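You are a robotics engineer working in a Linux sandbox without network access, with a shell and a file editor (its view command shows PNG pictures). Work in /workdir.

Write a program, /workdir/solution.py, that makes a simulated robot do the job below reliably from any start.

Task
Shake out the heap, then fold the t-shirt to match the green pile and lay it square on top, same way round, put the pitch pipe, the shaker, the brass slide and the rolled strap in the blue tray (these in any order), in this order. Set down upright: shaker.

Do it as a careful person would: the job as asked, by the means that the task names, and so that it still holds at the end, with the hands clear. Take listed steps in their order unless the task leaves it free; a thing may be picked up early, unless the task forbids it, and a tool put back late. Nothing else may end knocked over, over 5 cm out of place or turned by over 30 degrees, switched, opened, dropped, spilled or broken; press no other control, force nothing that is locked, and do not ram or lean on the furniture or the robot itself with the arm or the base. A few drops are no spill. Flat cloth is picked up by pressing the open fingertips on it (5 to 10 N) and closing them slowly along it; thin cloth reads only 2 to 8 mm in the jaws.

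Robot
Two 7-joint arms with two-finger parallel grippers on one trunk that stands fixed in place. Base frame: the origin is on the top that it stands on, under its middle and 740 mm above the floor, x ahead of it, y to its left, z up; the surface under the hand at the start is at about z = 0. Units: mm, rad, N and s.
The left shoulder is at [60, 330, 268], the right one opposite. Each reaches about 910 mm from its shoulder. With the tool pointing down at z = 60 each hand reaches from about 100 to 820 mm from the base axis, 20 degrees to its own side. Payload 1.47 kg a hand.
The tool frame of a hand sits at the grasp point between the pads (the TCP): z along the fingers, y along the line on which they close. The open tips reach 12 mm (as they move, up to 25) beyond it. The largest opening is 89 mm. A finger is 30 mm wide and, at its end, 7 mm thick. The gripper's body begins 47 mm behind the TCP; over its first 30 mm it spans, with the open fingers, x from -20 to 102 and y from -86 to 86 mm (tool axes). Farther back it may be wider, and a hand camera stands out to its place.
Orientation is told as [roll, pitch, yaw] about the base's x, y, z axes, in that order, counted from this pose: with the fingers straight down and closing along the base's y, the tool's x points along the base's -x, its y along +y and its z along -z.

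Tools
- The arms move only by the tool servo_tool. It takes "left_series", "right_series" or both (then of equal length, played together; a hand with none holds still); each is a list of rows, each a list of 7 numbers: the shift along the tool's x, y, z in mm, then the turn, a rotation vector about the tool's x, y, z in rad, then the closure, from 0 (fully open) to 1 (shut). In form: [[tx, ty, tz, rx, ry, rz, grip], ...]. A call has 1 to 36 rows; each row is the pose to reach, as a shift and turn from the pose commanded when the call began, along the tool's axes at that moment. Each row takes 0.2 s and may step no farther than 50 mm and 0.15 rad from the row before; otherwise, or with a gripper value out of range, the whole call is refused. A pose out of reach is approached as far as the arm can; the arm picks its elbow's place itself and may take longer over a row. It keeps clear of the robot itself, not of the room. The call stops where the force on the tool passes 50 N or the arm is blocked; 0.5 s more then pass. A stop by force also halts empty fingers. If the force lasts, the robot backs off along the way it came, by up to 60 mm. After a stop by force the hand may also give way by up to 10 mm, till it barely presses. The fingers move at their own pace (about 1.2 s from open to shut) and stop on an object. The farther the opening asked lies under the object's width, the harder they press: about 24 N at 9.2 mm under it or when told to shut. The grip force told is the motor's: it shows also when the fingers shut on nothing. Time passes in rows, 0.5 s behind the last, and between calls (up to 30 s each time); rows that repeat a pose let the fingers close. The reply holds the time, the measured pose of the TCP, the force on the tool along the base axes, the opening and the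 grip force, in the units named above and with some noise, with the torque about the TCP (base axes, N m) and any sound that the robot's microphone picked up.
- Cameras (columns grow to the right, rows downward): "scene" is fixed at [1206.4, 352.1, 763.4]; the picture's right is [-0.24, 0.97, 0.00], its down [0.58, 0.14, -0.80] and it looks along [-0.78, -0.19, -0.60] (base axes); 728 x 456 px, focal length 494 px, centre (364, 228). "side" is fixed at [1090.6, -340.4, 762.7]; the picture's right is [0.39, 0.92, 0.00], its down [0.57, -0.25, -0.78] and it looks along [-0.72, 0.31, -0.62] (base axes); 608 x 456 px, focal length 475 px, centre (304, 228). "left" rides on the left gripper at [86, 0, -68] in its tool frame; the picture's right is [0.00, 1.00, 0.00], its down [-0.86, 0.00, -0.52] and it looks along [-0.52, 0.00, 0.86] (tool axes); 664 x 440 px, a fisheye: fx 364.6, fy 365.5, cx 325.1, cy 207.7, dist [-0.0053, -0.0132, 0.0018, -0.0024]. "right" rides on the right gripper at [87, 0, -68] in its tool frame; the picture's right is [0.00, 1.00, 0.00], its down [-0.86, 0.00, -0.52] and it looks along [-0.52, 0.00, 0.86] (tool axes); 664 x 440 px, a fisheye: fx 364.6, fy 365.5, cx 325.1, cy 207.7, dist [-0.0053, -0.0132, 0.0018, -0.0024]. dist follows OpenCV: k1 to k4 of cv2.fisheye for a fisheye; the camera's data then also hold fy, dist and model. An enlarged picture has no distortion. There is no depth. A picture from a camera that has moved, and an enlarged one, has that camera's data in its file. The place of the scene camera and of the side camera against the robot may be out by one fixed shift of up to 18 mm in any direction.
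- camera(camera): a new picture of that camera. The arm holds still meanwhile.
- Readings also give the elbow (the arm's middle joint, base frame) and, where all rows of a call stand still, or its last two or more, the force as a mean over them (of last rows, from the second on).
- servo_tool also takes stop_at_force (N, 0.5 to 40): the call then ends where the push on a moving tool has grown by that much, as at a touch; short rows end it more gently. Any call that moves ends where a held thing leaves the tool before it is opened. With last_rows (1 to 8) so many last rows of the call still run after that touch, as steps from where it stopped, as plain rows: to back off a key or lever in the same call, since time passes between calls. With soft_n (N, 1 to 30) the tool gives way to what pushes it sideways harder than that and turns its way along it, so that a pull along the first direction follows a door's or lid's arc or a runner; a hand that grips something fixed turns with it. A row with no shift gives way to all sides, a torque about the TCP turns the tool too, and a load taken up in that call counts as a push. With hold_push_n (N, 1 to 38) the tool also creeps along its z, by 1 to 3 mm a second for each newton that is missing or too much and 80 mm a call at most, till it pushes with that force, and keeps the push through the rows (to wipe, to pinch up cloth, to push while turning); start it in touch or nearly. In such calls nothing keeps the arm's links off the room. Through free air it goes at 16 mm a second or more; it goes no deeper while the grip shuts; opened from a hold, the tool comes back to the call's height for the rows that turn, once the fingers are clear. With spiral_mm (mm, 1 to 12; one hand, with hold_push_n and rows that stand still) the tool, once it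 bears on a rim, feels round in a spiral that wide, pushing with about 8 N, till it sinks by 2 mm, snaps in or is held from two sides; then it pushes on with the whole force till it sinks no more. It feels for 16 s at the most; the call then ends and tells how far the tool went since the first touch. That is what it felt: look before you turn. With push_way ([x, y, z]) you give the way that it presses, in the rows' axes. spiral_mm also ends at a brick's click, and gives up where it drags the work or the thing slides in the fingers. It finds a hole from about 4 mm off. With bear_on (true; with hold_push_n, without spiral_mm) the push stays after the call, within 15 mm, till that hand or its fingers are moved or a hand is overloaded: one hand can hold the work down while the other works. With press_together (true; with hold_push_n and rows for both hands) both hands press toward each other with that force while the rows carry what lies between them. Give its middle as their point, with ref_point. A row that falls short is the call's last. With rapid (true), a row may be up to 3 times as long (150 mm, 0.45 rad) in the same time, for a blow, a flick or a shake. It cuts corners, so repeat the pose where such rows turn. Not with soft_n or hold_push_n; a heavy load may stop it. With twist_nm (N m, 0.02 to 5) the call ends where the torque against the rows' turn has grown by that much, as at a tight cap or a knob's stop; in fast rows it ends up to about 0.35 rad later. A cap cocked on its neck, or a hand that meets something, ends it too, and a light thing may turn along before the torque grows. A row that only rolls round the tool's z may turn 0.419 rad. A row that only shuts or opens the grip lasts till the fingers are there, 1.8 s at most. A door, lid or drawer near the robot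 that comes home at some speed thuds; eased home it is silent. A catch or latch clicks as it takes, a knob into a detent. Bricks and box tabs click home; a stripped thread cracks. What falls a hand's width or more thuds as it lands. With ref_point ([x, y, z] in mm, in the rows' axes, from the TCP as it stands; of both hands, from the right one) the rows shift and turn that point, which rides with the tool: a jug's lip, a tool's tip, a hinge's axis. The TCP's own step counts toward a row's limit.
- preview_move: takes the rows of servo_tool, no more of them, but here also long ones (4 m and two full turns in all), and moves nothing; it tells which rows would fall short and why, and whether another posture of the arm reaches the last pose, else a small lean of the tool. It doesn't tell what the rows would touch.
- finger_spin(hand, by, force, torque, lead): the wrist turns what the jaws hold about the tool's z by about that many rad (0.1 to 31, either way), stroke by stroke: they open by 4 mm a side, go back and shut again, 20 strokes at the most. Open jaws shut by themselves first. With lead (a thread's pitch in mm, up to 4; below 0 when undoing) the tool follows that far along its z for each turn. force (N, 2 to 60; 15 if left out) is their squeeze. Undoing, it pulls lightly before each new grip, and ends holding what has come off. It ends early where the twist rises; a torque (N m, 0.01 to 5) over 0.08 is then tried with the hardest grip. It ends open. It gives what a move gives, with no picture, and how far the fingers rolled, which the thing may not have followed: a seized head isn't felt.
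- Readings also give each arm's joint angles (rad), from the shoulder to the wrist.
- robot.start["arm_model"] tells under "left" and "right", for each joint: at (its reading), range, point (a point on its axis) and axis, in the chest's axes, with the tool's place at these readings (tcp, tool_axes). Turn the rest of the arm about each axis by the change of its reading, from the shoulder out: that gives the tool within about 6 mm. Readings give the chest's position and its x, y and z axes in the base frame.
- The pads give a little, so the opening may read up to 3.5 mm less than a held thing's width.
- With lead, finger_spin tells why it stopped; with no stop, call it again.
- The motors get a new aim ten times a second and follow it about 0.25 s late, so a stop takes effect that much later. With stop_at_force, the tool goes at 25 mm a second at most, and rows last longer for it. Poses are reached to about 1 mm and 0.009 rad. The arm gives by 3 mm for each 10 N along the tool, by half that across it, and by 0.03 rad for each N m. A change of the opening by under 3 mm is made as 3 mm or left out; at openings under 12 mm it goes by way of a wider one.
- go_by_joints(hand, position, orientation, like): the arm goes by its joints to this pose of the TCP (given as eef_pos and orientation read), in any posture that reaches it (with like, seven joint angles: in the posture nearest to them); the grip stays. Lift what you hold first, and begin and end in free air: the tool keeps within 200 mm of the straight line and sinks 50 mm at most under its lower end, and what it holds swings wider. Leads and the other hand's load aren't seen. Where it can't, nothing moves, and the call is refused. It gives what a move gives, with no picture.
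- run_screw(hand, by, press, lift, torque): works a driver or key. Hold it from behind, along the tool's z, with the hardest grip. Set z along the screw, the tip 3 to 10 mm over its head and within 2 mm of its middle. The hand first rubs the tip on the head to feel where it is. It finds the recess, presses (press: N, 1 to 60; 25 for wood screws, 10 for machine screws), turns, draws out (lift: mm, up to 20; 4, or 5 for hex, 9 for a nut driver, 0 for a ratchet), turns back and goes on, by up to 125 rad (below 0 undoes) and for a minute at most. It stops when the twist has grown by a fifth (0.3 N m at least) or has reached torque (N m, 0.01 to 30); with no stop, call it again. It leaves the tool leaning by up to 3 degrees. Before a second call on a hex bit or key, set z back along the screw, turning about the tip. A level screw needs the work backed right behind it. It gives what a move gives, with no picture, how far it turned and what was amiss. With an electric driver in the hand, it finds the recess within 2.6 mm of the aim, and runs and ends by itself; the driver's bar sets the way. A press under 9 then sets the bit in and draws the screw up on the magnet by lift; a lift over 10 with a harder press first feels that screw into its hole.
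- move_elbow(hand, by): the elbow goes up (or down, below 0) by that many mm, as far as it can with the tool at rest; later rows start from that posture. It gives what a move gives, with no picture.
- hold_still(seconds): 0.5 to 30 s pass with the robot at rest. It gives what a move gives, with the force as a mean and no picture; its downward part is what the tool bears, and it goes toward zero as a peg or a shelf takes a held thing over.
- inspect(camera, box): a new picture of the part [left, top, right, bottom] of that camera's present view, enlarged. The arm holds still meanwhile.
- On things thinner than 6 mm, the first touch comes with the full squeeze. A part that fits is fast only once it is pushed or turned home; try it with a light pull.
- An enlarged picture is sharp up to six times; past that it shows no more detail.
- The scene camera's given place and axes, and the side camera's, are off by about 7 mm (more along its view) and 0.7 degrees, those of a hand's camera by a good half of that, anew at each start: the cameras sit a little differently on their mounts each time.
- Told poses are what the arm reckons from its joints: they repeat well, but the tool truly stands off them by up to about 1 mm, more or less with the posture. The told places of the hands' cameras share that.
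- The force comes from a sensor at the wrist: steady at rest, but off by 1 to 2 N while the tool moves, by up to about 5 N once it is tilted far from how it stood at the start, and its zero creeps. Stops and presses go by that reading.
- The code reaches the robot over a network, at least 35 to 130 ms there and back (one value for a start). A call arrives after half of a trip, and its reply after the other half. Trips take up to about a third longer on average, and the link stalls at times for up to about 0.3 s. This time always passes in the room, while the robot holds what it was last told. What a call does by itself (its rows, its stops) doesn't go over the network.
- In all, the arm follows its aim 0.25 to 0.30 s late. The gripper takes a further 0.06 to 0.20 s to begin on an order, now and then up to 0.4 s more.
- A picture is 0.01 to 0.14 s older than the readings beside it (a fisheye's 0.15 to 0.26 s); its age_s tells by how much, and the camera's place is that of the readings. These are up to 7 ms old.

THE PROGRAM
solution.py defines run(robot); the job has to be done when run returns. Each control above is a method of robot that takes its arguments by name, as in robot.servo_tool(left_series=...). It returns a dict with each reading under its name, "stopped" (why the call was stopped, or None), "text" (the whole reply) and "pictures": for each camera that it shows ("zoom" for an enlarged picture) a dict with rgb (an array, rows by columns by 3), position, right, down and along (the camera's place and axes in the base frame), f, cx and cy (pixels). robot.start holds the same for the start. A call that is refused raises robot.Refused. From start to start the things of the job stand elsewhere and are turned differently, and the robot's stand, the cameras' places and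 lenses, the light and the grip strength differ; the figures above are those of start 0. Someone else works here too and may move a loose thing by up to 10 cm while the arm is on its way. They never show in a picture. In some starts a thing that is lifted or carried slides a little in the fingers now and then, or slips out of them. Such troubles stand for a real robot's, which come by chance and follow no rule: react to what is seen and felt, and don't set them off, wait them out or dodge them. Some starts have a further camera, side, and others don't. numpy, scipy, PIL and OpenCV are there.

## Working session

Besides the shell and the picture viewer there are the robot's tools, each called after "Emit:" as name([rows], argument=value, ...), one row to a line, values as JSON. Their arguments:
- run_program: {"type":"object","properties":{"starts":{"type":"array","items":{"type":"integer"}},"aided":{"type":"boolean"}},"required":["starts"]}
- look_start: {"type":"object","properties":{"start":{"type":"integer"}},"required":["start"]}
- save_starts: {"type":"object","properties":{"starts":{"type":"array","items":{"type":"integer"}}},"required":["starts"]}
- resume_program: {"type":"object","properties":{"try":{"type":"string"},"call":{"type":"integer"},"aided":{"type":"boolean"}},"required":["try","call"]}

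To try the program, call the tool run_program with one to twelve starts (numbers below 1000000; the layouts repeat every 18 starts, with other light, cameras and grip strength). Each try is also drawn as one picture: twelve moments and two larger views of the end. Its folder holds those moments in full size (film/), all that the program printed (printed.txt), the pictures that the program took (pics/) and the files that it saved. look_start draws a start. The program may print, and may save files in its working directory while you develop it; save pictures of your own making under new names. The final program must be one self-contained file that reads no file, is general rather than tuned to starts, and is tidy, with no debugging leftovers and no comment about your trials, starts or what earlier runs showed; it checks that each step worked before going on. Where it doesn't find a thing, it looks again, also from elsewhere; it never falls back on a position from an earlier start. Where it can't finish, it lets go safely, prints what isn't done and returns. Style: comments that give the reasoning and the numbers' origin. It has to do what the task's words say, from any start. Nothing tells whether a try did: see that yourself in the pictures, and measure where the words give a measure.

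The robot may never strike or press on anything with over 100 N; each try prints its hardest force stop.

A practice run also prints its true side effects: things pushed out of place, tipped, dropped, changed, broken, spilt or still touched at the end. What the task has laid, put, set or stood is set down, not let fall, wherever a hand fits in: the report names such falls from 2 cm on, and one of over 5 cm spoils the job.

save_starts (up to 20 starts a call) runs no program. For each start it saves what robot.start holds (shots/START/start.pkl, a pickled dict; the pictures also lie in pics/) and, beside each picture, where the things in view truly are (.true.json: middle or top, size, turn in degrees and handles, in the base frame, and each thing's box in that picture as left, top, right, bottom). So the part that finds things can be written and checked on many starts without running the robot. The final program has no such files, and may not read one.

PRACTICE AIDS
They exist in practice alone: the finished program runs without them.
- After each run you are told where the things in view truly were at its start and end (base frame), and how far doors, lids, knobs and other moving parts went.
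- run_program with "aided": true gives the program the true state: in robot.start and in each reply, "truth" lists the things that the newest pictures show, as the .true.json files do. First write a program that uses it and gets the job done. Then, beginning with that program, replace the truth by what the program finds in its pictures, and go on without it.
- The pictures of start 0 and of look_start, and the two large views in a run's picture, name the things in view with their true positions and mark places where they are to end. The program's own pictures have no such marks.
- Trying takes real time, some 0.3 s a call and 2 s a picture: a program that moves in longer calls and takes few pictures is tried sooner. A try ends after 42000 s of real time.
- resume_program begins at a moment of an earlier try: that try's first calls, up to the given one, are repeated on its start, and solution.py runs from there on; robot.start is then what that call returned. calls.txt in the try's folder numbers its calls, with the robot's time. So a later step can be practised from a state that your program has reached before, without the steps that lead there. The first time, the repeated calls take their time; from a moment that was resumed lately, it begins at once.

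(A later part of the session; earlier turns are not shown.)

Emit:
run_program(starts=[144,145,146,147,148,149,150,151,153,155,156,160], aided=true)

```text
start 144: the program ran to its end; ended at 266 s after 191 calls; force stops 0; side effects: none; picture: runs/016_start144/film.png
truly, at the start (base frame, mm): green t-shirt middle [620.0, -365.0, 34.0], its own corners (two of the hem, then the upper outer ends) [[551.0, -367.0, 2.0], [607.0, -366.0, 1.0], [652.0, -457.0, 1.0], [558.0, -285.0, 5.0]], the middle of its top edge [712.0, -367.0, 2.0], 21% lying open; pitch pipe middle [236.0, 471.0, 9.0], turned -90.0 degrees; lesson box top [454.0, 429.0, 4.0], turned -92.0 degrees; shaker middle [219.0, 401.0, 26.0], turned -100.0 degrees; brass slide middle [298.0, 468.0, 25.0], turned -85.0 degrees; rolled strap middle [320.0, 366.0, 20.0], turned -90.0 degrees; folded green t-shirt middle [318.0, -247.0, 39.0], turned -71.0 degrees; folded green t-shirt middle [316.0, -242.0, 18.0], turned -74.0 degrees; shirt board middle [314.0, -245.0, 4.0], turned -73.0 degrees
truly, at the end (base frame, mm): green t-shirt middle [301.0, -247.0, 63.0], its own corners (two of the hem, then the upper outer ends) [[368.0, -163.0, 58.0], [375.0, -246.0, 60.0], [361.0, -290.0, 64.0], [325.0, -240.0, 64.0]], the middle of its top edge [405.0, -218.0, 51.0], 29% lying open; pitch pipe middle [487.0, 450.0, 13.0], turned -122.0 degrees; lesson box top [454.0, 428.0, 4.0], turned -92.0 degrees; shaker middle [413.0, 392.0, 30.0], turned -101.0 degrees; brass slide middle [487.0, 385.0, 29.0], turned -87.0 degrees; rolled strap middle [416.0, 460.0, 24.0], turned -92.0 degrees; blue tray middle [454.0, 428.0, 18.0], turned -92.0 degrees
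Done.

start 145: the program ran to its end; ended at 200 s after 148 calls; force stops 0; side effects: none; picture: runs/016_start145/film.png
truly, at the start (base frame, mm): green t-shirt middle [577.0, -372.0, 34.0], its own corners (two of the hem, then the upper outer ends) [[508.0, -367.0, 2.0], [563.0, -372.0, 1.0], [598.0, -468.0, 1.0], [524.0, -286.0, 5.0]], the middle of its top edge [667.0, -385.0, 2.0], 21% lying open; pitch pipe middle [184.0, 424.0, 9.0], turned -102.0 degrees; lesson box top [398.0, 416.0, 4.0], turned -87.0 degrees; shaker middle [175.0, 321.0, 26.0], turned -107.0 degrees; brass slide middle [259.0, 407.0, 25.0], turned -60.0 degrees; rolled strap middle [256.0, 332.0, 20.0], turned -99.0 degrees
truly, at the end (base frame, mm): green t-shirt middle [446.0, 44.0, 7.0], its own corners (two of the hem, then the upper outer ends) [[658.0, 85.0, 12.0], [654.0, 13.0, 18.0], [357.0, -124.0, 1.0], [360.0, 200.0, 8.0]], the middle of its top edge [245.0, 41.0, 3.0], 76% lying open; pitch pipe middle [433.0, 437.0, 13.0], turned -99.0 degrees; lesson box top [399.0, 414.0, 4.0], turned -87.0 degrees; shaker middle [365.0, 375.0, 30.0], turned -104.0 degrees; brass slide middle [438.0, 374.0, 29.0], turned -57.0 degrees; rolled strap middle [359.0, 439.0, 24.0], turned -96.0 degrees; blue tray middle [399.0, 414.0, 18.0], turned -87.0 degrees; folded green t-shirt middle [289.0, -328.0, 39.0], turned -97.0 degrees; folded green t-shirt middle [287.0, -330.0, 18.0], turned -100.0 degrees
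Not done: the shirt is not folded onto the pile (a move fell short)

start 146: the program ran to its end; ended at 267 s after 216 calls; force stops 0; side effects: none; picture: runs/016_start146/film.png
truly, at the start (base frame, mm): green t-shirt middle [562.0, -426.0, 34.0], its own corners (two of the hem, then the upper outer ends) [[493.0, -426.0, 2.0], [549.0, -427.0, 1.0], [590.0, -520.0, 1.0], [504.0, -344.0, 5.0]], the middle of its top edge [654.0, -432.0, 2.0], 21% lying open; pitch pipe middle [190.0, 268.0, 9.0], turned -87.0 degrees; lesson box top [400.0, 269.0, 4.0], turned -88.0 degrees; shaker middle [174.0, 188.0, 26.0], turned -91.0 degrees; brass slide middle [271.0, 268.0, 25.0], turned -67.0 degrees; rolled strap middle [254.0, 175.0, 20.0], turned -98.0 degrees; blue tray middle [400.0, 269.0, 18.0], turned -88.0 degrees; napkin middle [582.0, 262.0, 18.0], its own corners [[606.0, 371.0, 1.0], [562.0, 289.0, 2.0], [546.0, 130.0, 1.0], [634.0, 239.0, 1.0]], 26% lying open
truly, at the end (base frame, mm): green t-shirt middle [290.0, -464.0, 63.0], its own corners (two of the hem, then the upper outer ends) [[386.0, -453.0, 55.0], [408.0, -514.0, 61.0], [296.0, -482.0, 62.0], [330.0, -425.0, 65.0]], the middle of its top edge [383.0, -473.0, 77.0], 28% lying open; pitch pipe middle [435.0, 297.0, 13.0], turned -85.0 degrees; lesson box top [400.0, 270.0, 4.0], turned -88.0 degrees; shaker middle [365.0, 232.0, 30.0], turned -89.0 degrees; brass slide middle [438.0, 231.0, 29.0], turned -70.0 degrees; rolled strap middle [361.0, 298.0, 24.0], turned -96.0 degrees; folded green t-shirt middle [292.0, -471.0, 39.0], turned -87.0 degrees; folded green t-shirt middle [291.0, -466.0, 18.0], turned -90.0 degrees; shirt board middle [289.0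, -468.0, 4.0], turned -88.0 degrees
Done.

start 147: the program ran to its end; ended at 149 s after 96 calls; force stops 0; side effects: none; picture: runs/016_start147/film.png
truly, at the start (base frame, mm): green t-shirt middle [639.0, -255.0, 34.0], its own corners (two of the hem, then the upper outer ends) [[570.0, -252.0, 2.0], [625.0, -255.0, 1.0], [662.0, -351.0, 1.0], [584.0, -170.0, 5.0]], the middle of its top edge [730.0, -266.0, 2.0], 21% lying open; pitch pipe middle [240.0, 508.0, 9.0], turned -89.0 degrees; lesson box top [446.0, 490.0, 4.0], turned -94.0 degrees; shaker middle [228.0, 420.0, 26.0], turned -106.0 degrees; brass slide middle [314.0, 516.0, 25.0], turned -103.0 degrees; rolled strap middle [313.0, 421.0, 20.0], turned -98.0 degrees; folded green t-shirt middle [362.0, -249.0, 39.0], turned -85.0 degrees; folded green t-shirt middle [363.0, -243.0, 18.0], turned -87.0 degrees
truly, at the end (base frame, mm): green t-shirt middle [513.0, -80.0, 20.0], its own corners (two of the hem, then the upper outer ends) [[504.0, -218.0, 2.0], [535.0, -46.0, 23.0], [333.0, -77.0, 5.0], [480.0, -73.0, 5.0]], the middle of its top edge [567.0, -117.0, 50.0], 26% lying open; pitch pipe middle [481.0, 509.0, 13.0], turned -94.0 degrees; lesson box top [447.0, 488.0, 4.0], turned -94.0 degrees; shaker middle [403.0, 453.0, 30.0], turned -110.0 degrees; brass slide middle [477.0, 443.0, 29.0], turned -113.0 degrees; rolled strap middle [409.0, 519.0, 24.0], turned -103.0 degrees; blue tray middle [447.0, 488.0, 18.0], turned -94.0 degrees
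Not done: the shirt is not folded onto the pile (the cloth slipped out of the fingers)

start 148: the program ran to its end; ended at 284 s after 186 calls; force stops 0; side effects: none; picture: runs/016_start148/film.png
truly, at the start (base frame, mm): green t-shirt middle [633.0, -293.0, 34.0], its own corners (two of the hem, then the upper outer ends) [[564.0, -286.0, 2.0], [620.0, -292.0, 1.0], [652.0, -389.0, 1.0], [581.0, -206.0, 5.0]], the middle of its top edge [723.0, -306.0, 2.0], 21% lying open; pitch pipe middle [228.0, 506.0, 9.0], turned -77.0 degrees; lesson box top [439.0, 499.0, 4.0], turned -90.0 degrees; shaker middle [239.0, 416.0, 26.0], turned -61.0 degrees; brass slide middle [305.0, 524.0, 25.0], turned -86.0 degrees; rolled strap middle [309.0, 445.0, 20.0], turned -87.0 degrees; folded green t-shirt middle [335.0, -202.0, 39.0], turned -110.0 degrees; folded green t-shirt middle [333.0, -196.0, 18.0], turned -112.0 degrees; shirt board middle [333.0, -198.0, 4.0], turned -111.0 degrees
truly, at the end (base frame, mm): green t-shirt middle [332.0, -198.0, 62.0], its own corners (two of the hem, then the upper outer ends) [[435.0, -218.0, 64.0], [373.0, -286.0, 58.0], [368.0, -188.0, 66.0], [355.0, -239.0, 69.0]], the middle of its top edge [426.0, -227.0, 64.0], 27% lying open; pitch pipe middle [478.0, 523.0, 13.0], turned -77.0 degrees; lesson box top [439.0, 500.0, 4.0], turned -90.0 degrees; shaker middle [406.0, 460.0, 30.0], turned -62.0 degrees; brass slide middle [478.0, 460.0, 29.0], turned -85.0 degrees; rolled strap middle [402.0, 528.0, 24.0], turned -86.0 degrees; blue tray middle [439.0, 500.0, 18.0], turned -90.0 degrees
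Done.

start 149: the program ran to its end; ended at 342 s after 274 calls; force stops 0; side effects: none; picture: runs/016_start149/film.png
truly, at the start (base frame, mm): green t-shirt middle [636.0, -382.0, 34.0], its own corners (two of the hem, then the upper outer ends) [[567.0, -385.0, 2.0], [623.0, -383.0, 1.0], [668.0, -474.0, 1.0], [573.0, -303.0, 5.0]], the middle of its top edge [728.0, -383.0, 2.0], 21% lying open; pitch pipe middle [238.0, 414.0, 9.0], turned -92.0 degrees; lesson box top [452.0, 422.0, 4.0], turned -87.0 degrees; shaker middle [238.0, 312.0, 26.0], turned -81.0 degrees; brass slide middle [300.0, 413.0, 25.0], turned -90.0 degrees; rolled strap middle [317.0, 319.0, 20.0], turned -87.0 degrees; blue tray middle [452.0, 422.0, 18.0], turned -87.0 degrees
truly, at the end (base frame, mm): green t-shirt middle [348.0, -364.0, 63.0], its own corners (two of the hem, then the upper outer ends) [[436.0, -373.0, 61.0], [423.0, -393.0, 67.0], [351.0, -419.0, 59.0], [372.0, -338.0, 66.0]], the middle of its top edge [446.0, -393.0, 57.0], 25% lying open; pitch pipe middle [490.0, 450.0, 13.0], turned -89.0 degrees; lesson box top [453.0, 423.0, 4.0], turned -87.0 degrees; shaker middle [420.0, 386.0, 30.0], turned 30.0 degrees; brass slide middle [492.0, 384.0, 29.0], turned -81.0 degrees; rolled strap middle [415.0, 451.0, 24.0], turned -84.0 degrees; folded green t-shirt middle [351.0, -368.0, 39.0], turned -104.0 degrees; blue tray middle [453.0, 423.0, 18.0], turned -87.0 degrees; folded green t-shirt middle [349.0, -366.0, 18.0], turned -107.0 degrees; shirt board middle [349.0, -364.0, 4.0], turned -105.0 degrees
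Trying again: a move was stopped: stopped in row 9 (left hand): the held thing left the tool; the commanded pose is now the measured one
Trying again: a move was stopped: stopped in row 9 (left hand): the held thing left the tool; the commanded pose is now the measured one
Done.

start 150: the program ran to its end; ended at 266 s after 206 calls; force stops 0; side effects: none; picture: runs/016_start150/film.png
truly, at the start (base frame, mm): green t-shirt middle [625.0, -397.0, 34.0], its own corners (two of the hem, then the upper outer ends) [[556.0, -387.0, 2.0], [612.0, -396.0, 1.0], [640.0, -494.0, 1.0], [577.0, -308.0, 5.0]], the middle of its top edge [715.0, -415.0, 2.0], 21% lying open; pitch pipe middle [227.0, 416.0, 9.0], turned -84.0 degrees; lesson box top [455.0, 425.0, 4.0], turned -92.0 degrees; shaker middle [223.0, 335.0, 26.0], turned -95.0 degrees; brass slide middle [316.0, 393.0, 25.0], turned -101.0 degrees; rolled strap middle [313.0, 331.0, 20.0], turned -83.0 degrees; folded green t-shirt middle [315.0, -309.0, 39.0], turned -78.0 degrees
truly, at the end (base frame, mm): green t-shirt middle [295.0, -308.0, 62.0], its own corners (two of the hem, then the upper outer ends) [[370.0, -290.0, 59.0], [379.0, -350.0, 58.0], [352.0, -345.0, 55.0], [290.0, -282.0, 69.0]], the middle of its top edge [397.0, -274.0, 51.0], 29% lying open; pitch pipe middle [493.0, 448.0, 13.0], turned -116.0 degrees; lesson box top [456.0, 426.0, 4.0], turned -92.0 degrees; shaker middle [420.0, 391.0, 30.0], turned -98.0 degrees; brass slide middle [495.0, 385.0, 29.0], turned -40.0 degrees; rolled strap middle [418.0, 456.0, 24.0], turned -84.0 degrees; blue tray middle [456.0, 426.0, 18.0], turned -92.0 degrees; folded green t-shirt middle [315.0, -309.0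, 39.0], turned -77.0 degrees
Done.

start 151: the program ran to its end; ended at 136 s after 100 calls; force stops 0; side effects: none; picture: runs/016_start151/film.png
truly, at the start (base frame, mm): green t-shirt middle [568.0, -67.0, 34.0], its own corners (two of the hem, then the upper outer ends) [[499.0, -64.0, 2.0], [554.0, -67.0, 1.0], [592.0, -162.0, 1.0], [512.0, 17.0, 5.0]], the middle of its top edge [659.0, -77.0, 2.0], 21% lying open; pitch pipe middle [198.0, 662.0, 9.0], turned -78.0 degrees; lesson box top [395.0, 679.0, 4.0], turned -90.0 degrees; shaker middle [172.0, 573.0, 26.0], turned -104.0 degrees; brass slide middle [264.0, 651.0, 25.0], turned -73.0 degrees; rolled strap middle [256.0, 580.0, 20.0], turned -93.0 degrees; folded green t-shirt middle [275.0, -93.0, 39.0], turned -94.0 degrees; folded green t-shirt middle [273.0, -93.0, 18.0], turned -96.0 degrees; shirt board middle [272.0, -89.0, 4.0], turned -95.0 degrees; blue tray middle [395.0, 679.0, 18.0], turned -90.0 degrees
truly, at the end (base frame, mm): green t-shirt middle [499.0, 13.0, 18.0], its own corners (two of the hem, then the upper outer ends) [[549.0, -136.0, 2.0], [481.0, 16.0, 1.0], [318.0, 67.0, 11.0], [489.0, -31.0, 6.0]], the middle of its top edge [541.0, 3.0, 51.0], 29% lying open; pitch pipe middle [430.0, 699.0, 13.0], turned -79.0 degrees; lesson box top [395.0, 676.0, 4.0], turned -90.0 degrees; shaker middle [358.0, 643.0, 30.0], turned -104.0 degrees; brass slide middle [430.0, 634.0, 29.0], turned -72.0 degrees; rolled strap middle [359.0, 706.0, 24.0], turned -94.0 degrees; blue tray middle [395.0, 676.0, 18.0], turned -90.0 degrees; napkin middle [582.0, 662.0, 18.0], its own corners [[606.0, 771.0, 1.0], [562.0, 689.0, 2.0], [546.0, 530.0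, 1.0], [634.0, 639.0, 1.0]], 26% lying open
Not done: the shirt is not folded onto the pile (the cloth slipped out of the fingers); the shaker was not seen in its place in the tray

start 153: the program ran to its end; ended at 273 s after 256 calls; force stops 0; side effects: none; picture: runs/016_start153/film.png
truly, at the start (base frame, mm): green t-shirt middle [640.0, -380.0, 34.0], its own corners (two of the hem, then the upper outer ends) [[571.0, -383.0, 2.0], [627.0, -382.0, 1.0], [671.0, -474.0, 1.0], [579.0, -300.0, 5.0]], the middle of its top edge [732.0, -383.0, 2.0], 21% lying open; pitch pipe middle [218.0, 320.0, 9.0], turned -78.0 degrees; lesson box top [455.0, 287.0, 4.0], turned -90.0 degrees; shaker middle [229.0, 235.0, 26.0], turned -66.0 degrees; brass slide middle [337.0, 302.0, 25.0], turned -101.0 degrees; rolled strap middle [330.0, 239.0, 20.0], turned -92.0 degrees; blue tray middle [455.0, 287.0, 18.0], turned -90.0 degrees; napkin middle [632.0, 312.0, 18.0], its own corners [[656.0, 421.0, 1.0], [612.0, 339.0, 2.0], [596.0, 180.0, 1.0], [684.0, 289.0, 1.0]], 26% lying open
truly, at the end (base frame, mm): green t-shirt middle [303.0, -439.0, 63.0], its own corners (two of the hem, then the upper outer ends) [[370.0, -475.0, 64.0], [394.0, -499.0, 61.0], [342.0, -496.0, 59.0], [326.0, -438.0, 65.0]], the middle of its top edge [396.0, -465.0, 57.0], 27% lying open; pitch pipe middle [488.0, 315.0, 13.0], turned -80.0 degrees; lesson box top [455.0, 287.0, 4.0], turned -90.0 degrees; shaker middle [417.0, 252.0, 30.0], turned -65.0 degrees; brass slide middle [489.0, 248.0, 29.0], turned 171.0 degrees; rolled strap middle [415.0, 317.0, 24.0], turned -91.0 degrees; folded green t-shirt middle [316.0, -446.0, 39.0], turned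 -110.0 degrees; folded green t-shirt middle [314.0, -439.0, 18.0], turned -113.0 degrees; shirt board middle [314.0, -442.0, 4.0], turned -112.0 degrees
Done.

start 155: the program ran to its end; ended at 284 s after 241 calls; force stops 0; side effects: none; picture: runs/016_start155/film.png
truly, at the start (base frame, mm): green t-shirt middle [634.0, -483.0, 34.0], its own corners (two of the hem, then the upper outer ends) [[565.0, -479.0, 2.0], [621.0, -483.0, 1.0], [657.0, -578.0, 1.0], [579.0, -398.0, 5.0]], the middle of its top edge [725.0, -494.0, 2.0], 21% lying open; pitch pipe middle [235.0, 297.0, 9.0], turned -84.0 degrees; lesson box top [450.0, 325.0, 4.0], turned -94.0 degrees; shaker middle [236.0, 231.0, 26.0], turned -95.0 degrees; brass slide middle [330.0, 327.0, 25.0], turned -102.0 degrees; rolled strap middle [302.0, 221.0, 20.0], turned -75.0 degrees; blue tray middle [450.0, 325.0, 18.0], turned -94.0 degrees; napkin middle [632.0, 312.0, 18.0], its own corners [[656.0, 421.0, 1.0], [612.0, 339.0, 2.0], [596.0, 180.0, 1.0], [684.0, 289.0, 1.0]], 26% lying open
truly, at the end (base frame, mm): green t-shirt middle [332.0, -468.0, 63.0], its own corners (two of the hem, then the upper outer ends) [[413.0, -467.0, 59.0], [419.0, -517.0, 64.0], [362.0, -506.0, 58.0], [342.0, -469.0, 72.0]], the middle of its top edge [424.0, -480.0, 55.0], 27% lying open; pitch pipe middle [487.0, 347.0, 13.0], turned -73.0 degrees; lesson box top [450.0, 325.0, 4.0], turned -94.0 degrees; shaker middle [411.0, 290.0, 30.0], turned -67.0 degrees; brass slide middle [483.0, 283.0, 29.0], turned -110.0 degrees; rolled strap middle [412.0, 353.0, 24.0], turned -78.0 degrees; folded green t-shirt middle [347.0, -467.0, 39.0], turned -96.0 degrees; folded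 green t-shirt middle [345.0, -469.0, 18.0], turned -98.0 degrees; shirt board middle [345.0, -464.0, 4.0], turned -97.0 degrees
Done.

start 156: the program ran to its end; ended at 304 s after 233 calls; force stops 0; side effects: none; picture: runs/016_start156/film.png
truly, at the start (base frame, mm): green t-shirt middle [631.0, -441.0, 34.0], its own corners (two of the hem, then the upper outer ends) [[561.0, -439.0, 2.0], [617.0, -441.0, 1.0], [655.0, -536.0, 1.0], [574.0, -357.0, 5.0]], the middle of its top edge [722.0, -450.0, 2.0], 21% lying open; pitch pipe middle [237.0, 366.0, 9.0], turned -86.0 degrees; lesson box top [448.0, 352.0, 4.0], turned -89.0 degrees; shaker middle [231.0, 289.0, 26.0], turned -111.0 degrees; brass slide middle [298.0, 380.0, 25.0], turned -57.0 degrees; rolled strap middle [306.0, 287.0, 20.0], turned -67.0 degrees; blue tray middle [448.0, 352.0, 18.0], turned -89.0 degrees; napkin middle [632.0, 362.0, 18.0], its own corners [[656.0, 471.0, 1.0], [612.0, 389.0, 2.0], [596.0, 230.0, 1.0], [684.0, 339.0, 1.0]], 26% lying open; folded green t-shirt middle [331.0, -386.0, 39.0], turned -67.0 degrees; folded green t-shirt middle [328.0, -384.0, 18.0], turned -69.0 degrees; shirt board middle [327.0, -384.0, 4.0], turned -68.0 degrees
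truly, at the end (base frame, mm): green t-shirt middle [317.0, -388.0, 65.0], its own corners (two of the hem, then the upper outer ends) [[377.0, -333.0, 62.0], [384.0, -374.0, 62.0], [371.0, -370.0, 54.0], [317.0, -334.0, 75.0]], the middle of its top edge [399.0, -350.0, 57.0], 25% lying open; pitch pipe middle [484.0, 377.0, 13.0], turned -116.0 degrees; lesson box top [448.0, 352.0, 4.0], turned -89.0 degrees; shaker middle [411.0, 316.0, 30.0], turned -103.0 degrees; brass slide middle [485.0, 311.0, 29.0], turned -56.0 degrees; rolled strap middle [410.0, 381.0, 24.0], turned -66.0 degrees; folded green t-shirt middle [331.0, -386.0, 39.0], turned -67.0 degrees; folded green t-shirt middle [328.0, -384.0, 18.0], turned -69.0 degrees; shirt board middle [327.0, -384.0, 4.0], turned -68.0 degrees
Trying again: the shaker was missed
Done.

start 160: the program ran to its end; ended at 270 s after 205 calls; force stops 0; side effects: none; picture: runs/016_start160/film.png
truly, at the start (base frame, mm): green t-shirt middle [524.0, -496.0, 34.0], its own corners (two of the hem, then the upper outer ends) [[455.0, -494.0, 2.0], [511.0, -496.0, 1.0], [550.0, -591.0, 1.0], [467.0, -413.0, 5.0]], the middle of its top edge [616.0, -504.0, 2.0], 21% lying open; pitch pipe middle [135.0, 216.0, 9.0], turned -98.0 degrees; lesson box top [347.0, 190.0, 4.0], turned -94.0 degrees; shaker middle [149.0, 149.0, 26.0], turned -82.0 degrees; brass slide middle [220.0, 204.0, 25.0], turned -91.0 degrees; rolled strap middle [218.0, 113.0, 20.0], turned -82.0 degrees; napkin middle [532.0, 212.0, 18.0], its own corners [[556.0, 321.0, 1.0], [512.0, 239.0, 2.0], [496.0, 80.0, 1.0], [584.0, 189.0, 1.0]], 26% lying open; blue tray middle [347.0, 190.0, 18.0], turned -94.0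 degrees
truly, at the end (base frame, mm): green t-shirt middle [242.0, -579.0, 62.0], its own corners (two of the hem, then the upper outer ends) [[381.0, -584.0, 62.0], [304.0, -628.0, 66.0], [275.0, -593.0, 62.0], [307.0, -588.0, 61.0]], the middle of its top edge [342.0, -598.0, 67.0], 30% lying open; pitch pipe middle [388.0, 211.0, 13.0], turned -102.0 degrees; lesson box top [347.0, 190.0, 4.0], turned -94.0 degrees; shaker middle [313.0, 154.0, 30.0], turned -103.0 degrees; brass slide middle [382.0, 147.0, 29.0], turned -95.0 degrees; rolled strap middle [313.0, 222.0, 24.0], turned -85.0 degrees; folded green t-shirt middle [243.0, -573.0, 39.0], turned -110.0 degrees; folded green t-shirt middle [241.0, -566.0, 18.0], turned -113.0 degrees; shirt board middle [241.0, -569.0, 4.0], turned -111.0 degrees
Not done: the shirt is not folded onto the pile (it stands out from the pile by 25 mm)
```

```bash
cd /workdir && cat dev/stages.py && for s in 144 145 146 147 148 149 150 151 153 155 156 160; do echo "== $s"; grep -E "BODY|STRIP|PACKET|LAID|FAILED|TROUBLE|UNTANGLE|MISSED|STAND|LAY OUT|^half" runs/016_start$s/log.txt | sed -E 's/array//g; s/Box\(centre=//g; s/([0-9]\.[0-9])[0-9]+/\1/g' | cut -c1-290; done
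```

```text
"""usage: stages.py run out starts... : per start a row: spread, folds, packet, laid (cropped at the same scale)"""
import sys,re,glob,cv2,numpy as np
run,out=sys.argv[1],sys.argv[2]
rows=[]
for s in sys.argv[3:]:
    d=f'runs/{run}_start{s}'
    log=open(d+'/log.txt').read().split('\n')
    sk=[]
    for l in log:
        m=re.match(r'SKETCH (\d+) (\w+) \[\s*([-\d.]+)\s+([-\d.]+)\s*\] \((\d+), (\d+)\)',l)
        if m: sk.append((int(m[1]),m[2],float(m[3]),float(m[4]),int(m[5]),int(m[6])))
    sk=[k for k in sk if k[1] not in('things','tips')]
    last=max(i for i,k in enumerate(sk) if k[1]=='spread')
    sk=sk[last:]
    ims=[]
    for n,name,x0,y0,h,w in sk:
        im=cv2.imread(f'{d}/k{n:02d}_{name}.jpg')
        f=im.astype(int); g=(f[...,1]>f[...,2]*1.1+5)&(f[...,1]>f[...,0]*1.15); yel=(f[...,0]<130)&(f[...,1]>190)&(f[...,2]>150)&(f[...,1]>f[...,2]-8)&(cv2.dilate(np.uint8(cv2.morphologyEx(np.uint8(g),cv2.MORPH_OPEN,np.ones((5,5)))),np.ones((7,7)))>0)
        r,c=np.nonzero(yel)
        if len(r)==0: continue
        cy,cx=int(np.percentile(r,[2,98]).mean()),int(np.percentile(c,[5,95]).mean())
        H=250; W=250 if name in('spread',) else 170
        im=cv2.copyMakeBorder(im,H,H,W,W,0)[cy:cy+2*H,cx:cx+2*W]
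        im=np.clip(im*(150/max(60,np.median(im[H-40:H+40,W-40:W+40,1]))),0,255).astype(np.uint8)
        cv2.putText(im,f'{s} {n} {name}',(3,16),0,0.6,(255,255,255),2)
        ims.append(im)
    rows.append(np.hstack(ims))
W=max(r.shape[1] for r in rows)
im=np.vstack([cv2.copyMakeBorder(r,0,0,0,W-r.shape[1],0) for r in rows])
k=min(1,2000/W); cv2.imwrite(out,cv2.resize(im,None,fx=k,fy=k,interpolation=cv2.INTER_AREA))
== 144
BODY ([471.7, 128.3]), axis=([ 1.  , -0.0]), length=425.3, width=312.6) 21:52:21
STRIP ([480.1, 126.9 ]), axis=([ 1.  , -0.0]), length=428.4, width=169.7) [ 8.4 -1.3] [[95, -97], [92, -92], [87, -87], [86, -83], [81, -80], [75, -77], [70, -71]]
half 34.0 31.9 -19.0
PACKET ([601.8, 122.3]), axis=([ 1.  , -0.0]), length=217.1, width=197.1) 22:29:48
LAID ([ 311.3, -239.8]), axis=([0.9, 0.3]), length=217.6, width=214.0) [-110.6 -101.5] [107.4 112.5] ([ 314.7, -244.9]), axis=([0.9, 0.3]), length=221.0, width=183.7) 22:42:13
== 145
BODY ([442.7,  40.7]), axis=([1.  , 0.0]), length=430.5, width=319.4) 21:59:11
FAILED a move fell short
== 146
BODY ([ 427., -110.]), axis=([1., 0.]), length=434.0, width=320.0) 22:04:02
STRIP ([ 434.7, -109.9 ]), axis=([1.  , 0.0]), length=434.9, width=171.2) [7.7 0.1 ] [[96, -90], [94, -91], [87, -89], [84, -86], [81, -83], [80, -76], [75, -71]]
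half 36.6 20.0 -33.6
PACKET ([ 552.9, -108.4]), axis=([1.  , 0.0]), length=221.4, width=202.8) 22:35:26
LAID ([ 295.5, -465. ]), axis=([ 1., -0.]), length=215.0, width=207.9) [-101.9 -102.0] [114.6 109.3] ([ 289.8, -470.3]), axis=([1.  , 0.0]), length=214.7, width=177.8) 22:46:37
== 147
FAILED the cloth slipped out of the fingers
== 148
BODY ([471.0, 162.  ]), axis=([1.  , 0.0]), length=437.1, width=323.5) 22:03:17
STRIP ([492.5, 161.7]), axis=([0.9, 0.1]), length=436.5, width=173.5) [21.5 -0.8] [[88, -85], [89, -88], [88, -90], [87, -90], [86, -85], [84, -80], [79, -70]]
half 37.0 20.0 -34.0
PACKET ([611.9, 183.9]), axis=([0.9, 0.1]), length=227.2, width=200.3) 22:39:25
LAID ([ 340.3, -199.1]), axis=([ 0.9, -0.3]), length=214.5, width=200.1) [-102.8  -96.1] [113.3 103.6] ([ 334.6, -199.7]), axis=([ 0.9, -0.3]), length=215.4, width=178.5) 22:49:28
== 149
BODY ([472.5,   8.  ]), axis=([ 1.  , -0.0]), length=431.4, width=318.4) 21:59:29
STRIP ([477.6,   9.6]), axis=([ 1.  , -0.0]), length=437.8, width=171.6) [5.0 1.7] [[84, -82], [85, -85], [84, -84], [87, -88], [87, -89], [88, -88], [87, -81]]
half 37.3 20.0 -34.3
PACKET ([604.2,  17.2]), axis=([ 1.  , -0.0]), length=228.8, width=189.6) 22:37:27
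LAID ([ 356.3, -363.1]), axis=([ 0.9, -0.2]), length=206.2, width=181.5) [-98.2 -85.3 ] [108.7   96.2] ([ 350.7, -366.2]), axis=([ 0.9, -0.2]), length=208.0, width=171.9) 22:47:56
TROUBLE a move was stopped: stopped in row 9 (left hand): the held thing left the tool; the commanded pose is now the measured one
STAND UP [ 0.5  -0.8] [517.1   6.5] 12.5
TROUBLE a move was stopped: stopped in row 9 (left hand): the held thing left the tool; the commanded pose is now the measured one
STAND UP [ 0.7 -0.7] [517.1   6.5] 29.9
== 150
BODY ([466.6,  69.9]), axis=([1.  , 0.0]), length=434.5, width=319.2) 21:55:38
STRIP ([473.5,  73.6]), axis=([1.  , 0.0]), length=436.8, width=171.3) [6.9 3.5] [[93, -95], [90, -90], [87, -83], [84, -86], [83, -85], [80, -82], [79, -77]]
half 38.8 29.4 -26.3
PACKET ([601.7,  72.6]), axis=([1.  , 0.0]), length=229.3, width=212.2) 22:26:15
LAID ([ 310.0, -309.5]), axis=([0.9, 0.2]), length=222.4, width=219.8) [-114.1 -110.7] [108.4 109.2] ([ 312.4, -308.3]), axis=([0.9, 0.2]), length=223.6, width=185.4) 22:39:51
== 151
FAILED the cloth slipped out of the fingers
== 153
BODY ([469.9, -55.7]), axis=([1., 0.]), length=428.1, width=321.2) 21:49:06
STRIP ([470.0, -64.7]), axis=([ 1.  , -0.0]), length=427.8, width=159.7) [ 0.0 -8.9] [[95, -103], [91, -95], [83, -85], [79, -75], [75, -67], [67, -69], [55, -69]]
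half 36.3 26.6 -26.6
PACKET ([586.7, -72.4]), axis=([ 1.  , -0.0]), length=211.5, width=198.1) 22:29:46
LAID ([ 309.8, -440.1]), axis=([ 0.9, -0.3]), length=220.7, width=209.0) [-114.8 -102.4] [105.8  106.7] ([ 313.5, -444.2]), axis=([ 0.9, -0.3]), length=218.2, width=180.5) 22:42:33
== 155
BODY ([469.0, -99.3]), axis=([ 1., -0.]), length=441.7, width=323.4) 21:57:35
MISSED PINCH ['right']
STRIP ([480.5 , -91.5]), axis=([1.  , 0.0]), length=439.0, width=179.9) [11.4  7.8] [[96, -97], [93, -95], [90, -90], [91, -87], [88, -88], [86, -87], [79, -84]]
half 44.9 20.0 -41.9
PACKET ([600.6, -90.9]), axis=([1.  , 0.0]), length=220.8, width=205.0) 22:36:07
LAID ([ 342.1, -466.9]), axis=([ 1.  , -0.0]), length=217.9, width=212.5) [-110.7 -106.8] [108.8 105.7] ([ 343.7 , -466.7]), axis=([ 1.  , -0.0]), length=219.3, width=182.3) 22:47:32
== 156
BODY ([471.1,  10.0]), axis=([ 1.  , -0.0]), length=428.3, width=312.2) 22:07:17
STRIP ([473.1 ,   9.4]), axis=([ 1.  , -0.0]), length=424.5, width=155.0) [ 1.9 -0.5] [[99, -106], [90, -94], [82, -83], [77, -71], [71, -68], [62, -64], [50, -59]]
half 33.8 35.0 -15.8
PACKET ([589.8,  -1.6]), axis=([ 1.  , -0.0]), length=212.3, width=194.8) 22:42:33
LAID ([ 322.5, -385.5]), axis=([0.9, 0.4]), length=218.1, width=212.4) [-112.7 -104.4] [105.7 107.8] ([ 326.2, -385.3]), axis=([0.9, 0.4 ]), length=220.8, width=182.3) 22:50:52
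TROUBLE the shaker was missed
== 160
BODY ([ 392.0, -188.0]), axis=([ 1., -0.]), length=419.8, width=317.0) 22:02:06
STRIP ([ 397.6, -192.8]), axis=([ 1.  , -0.0]), length=421.0, width=174.3) [ 5.6 -4.7] [[98, -92], [94, -92], [86, -91], [85, -87], [83, -83], [80, -80], [84, -76]]
half 35.6 20.2 -32.4
PACKET ([ 506.1, -196.0]), axis=([ 1.  , -0.0]), length=196.3, width=199.8) 22:37:38
LAID ([ 255.2, -578.2]), axis=([ 0.9, -0.3]), length=229.3, width=217.6) [ -99.9 -112.8 ] [131.0 105.1] ([ 242.2, -572.3]), axis=([ 0.9, -0.3]), length=211.8, width=174.7) 22:48:13
FAILED it stands out from the pile by 25 mm
```

```bash
cd /workdir && python3 dev/stages.py 016 viz/a.jpg 144 146 148 && python3 dev/stages.py 016 viz/b.jpg 149 150 153 && python3 dev/stages.py 016 viz/c.jpg 155 156 160
```

```text
(no output)
```

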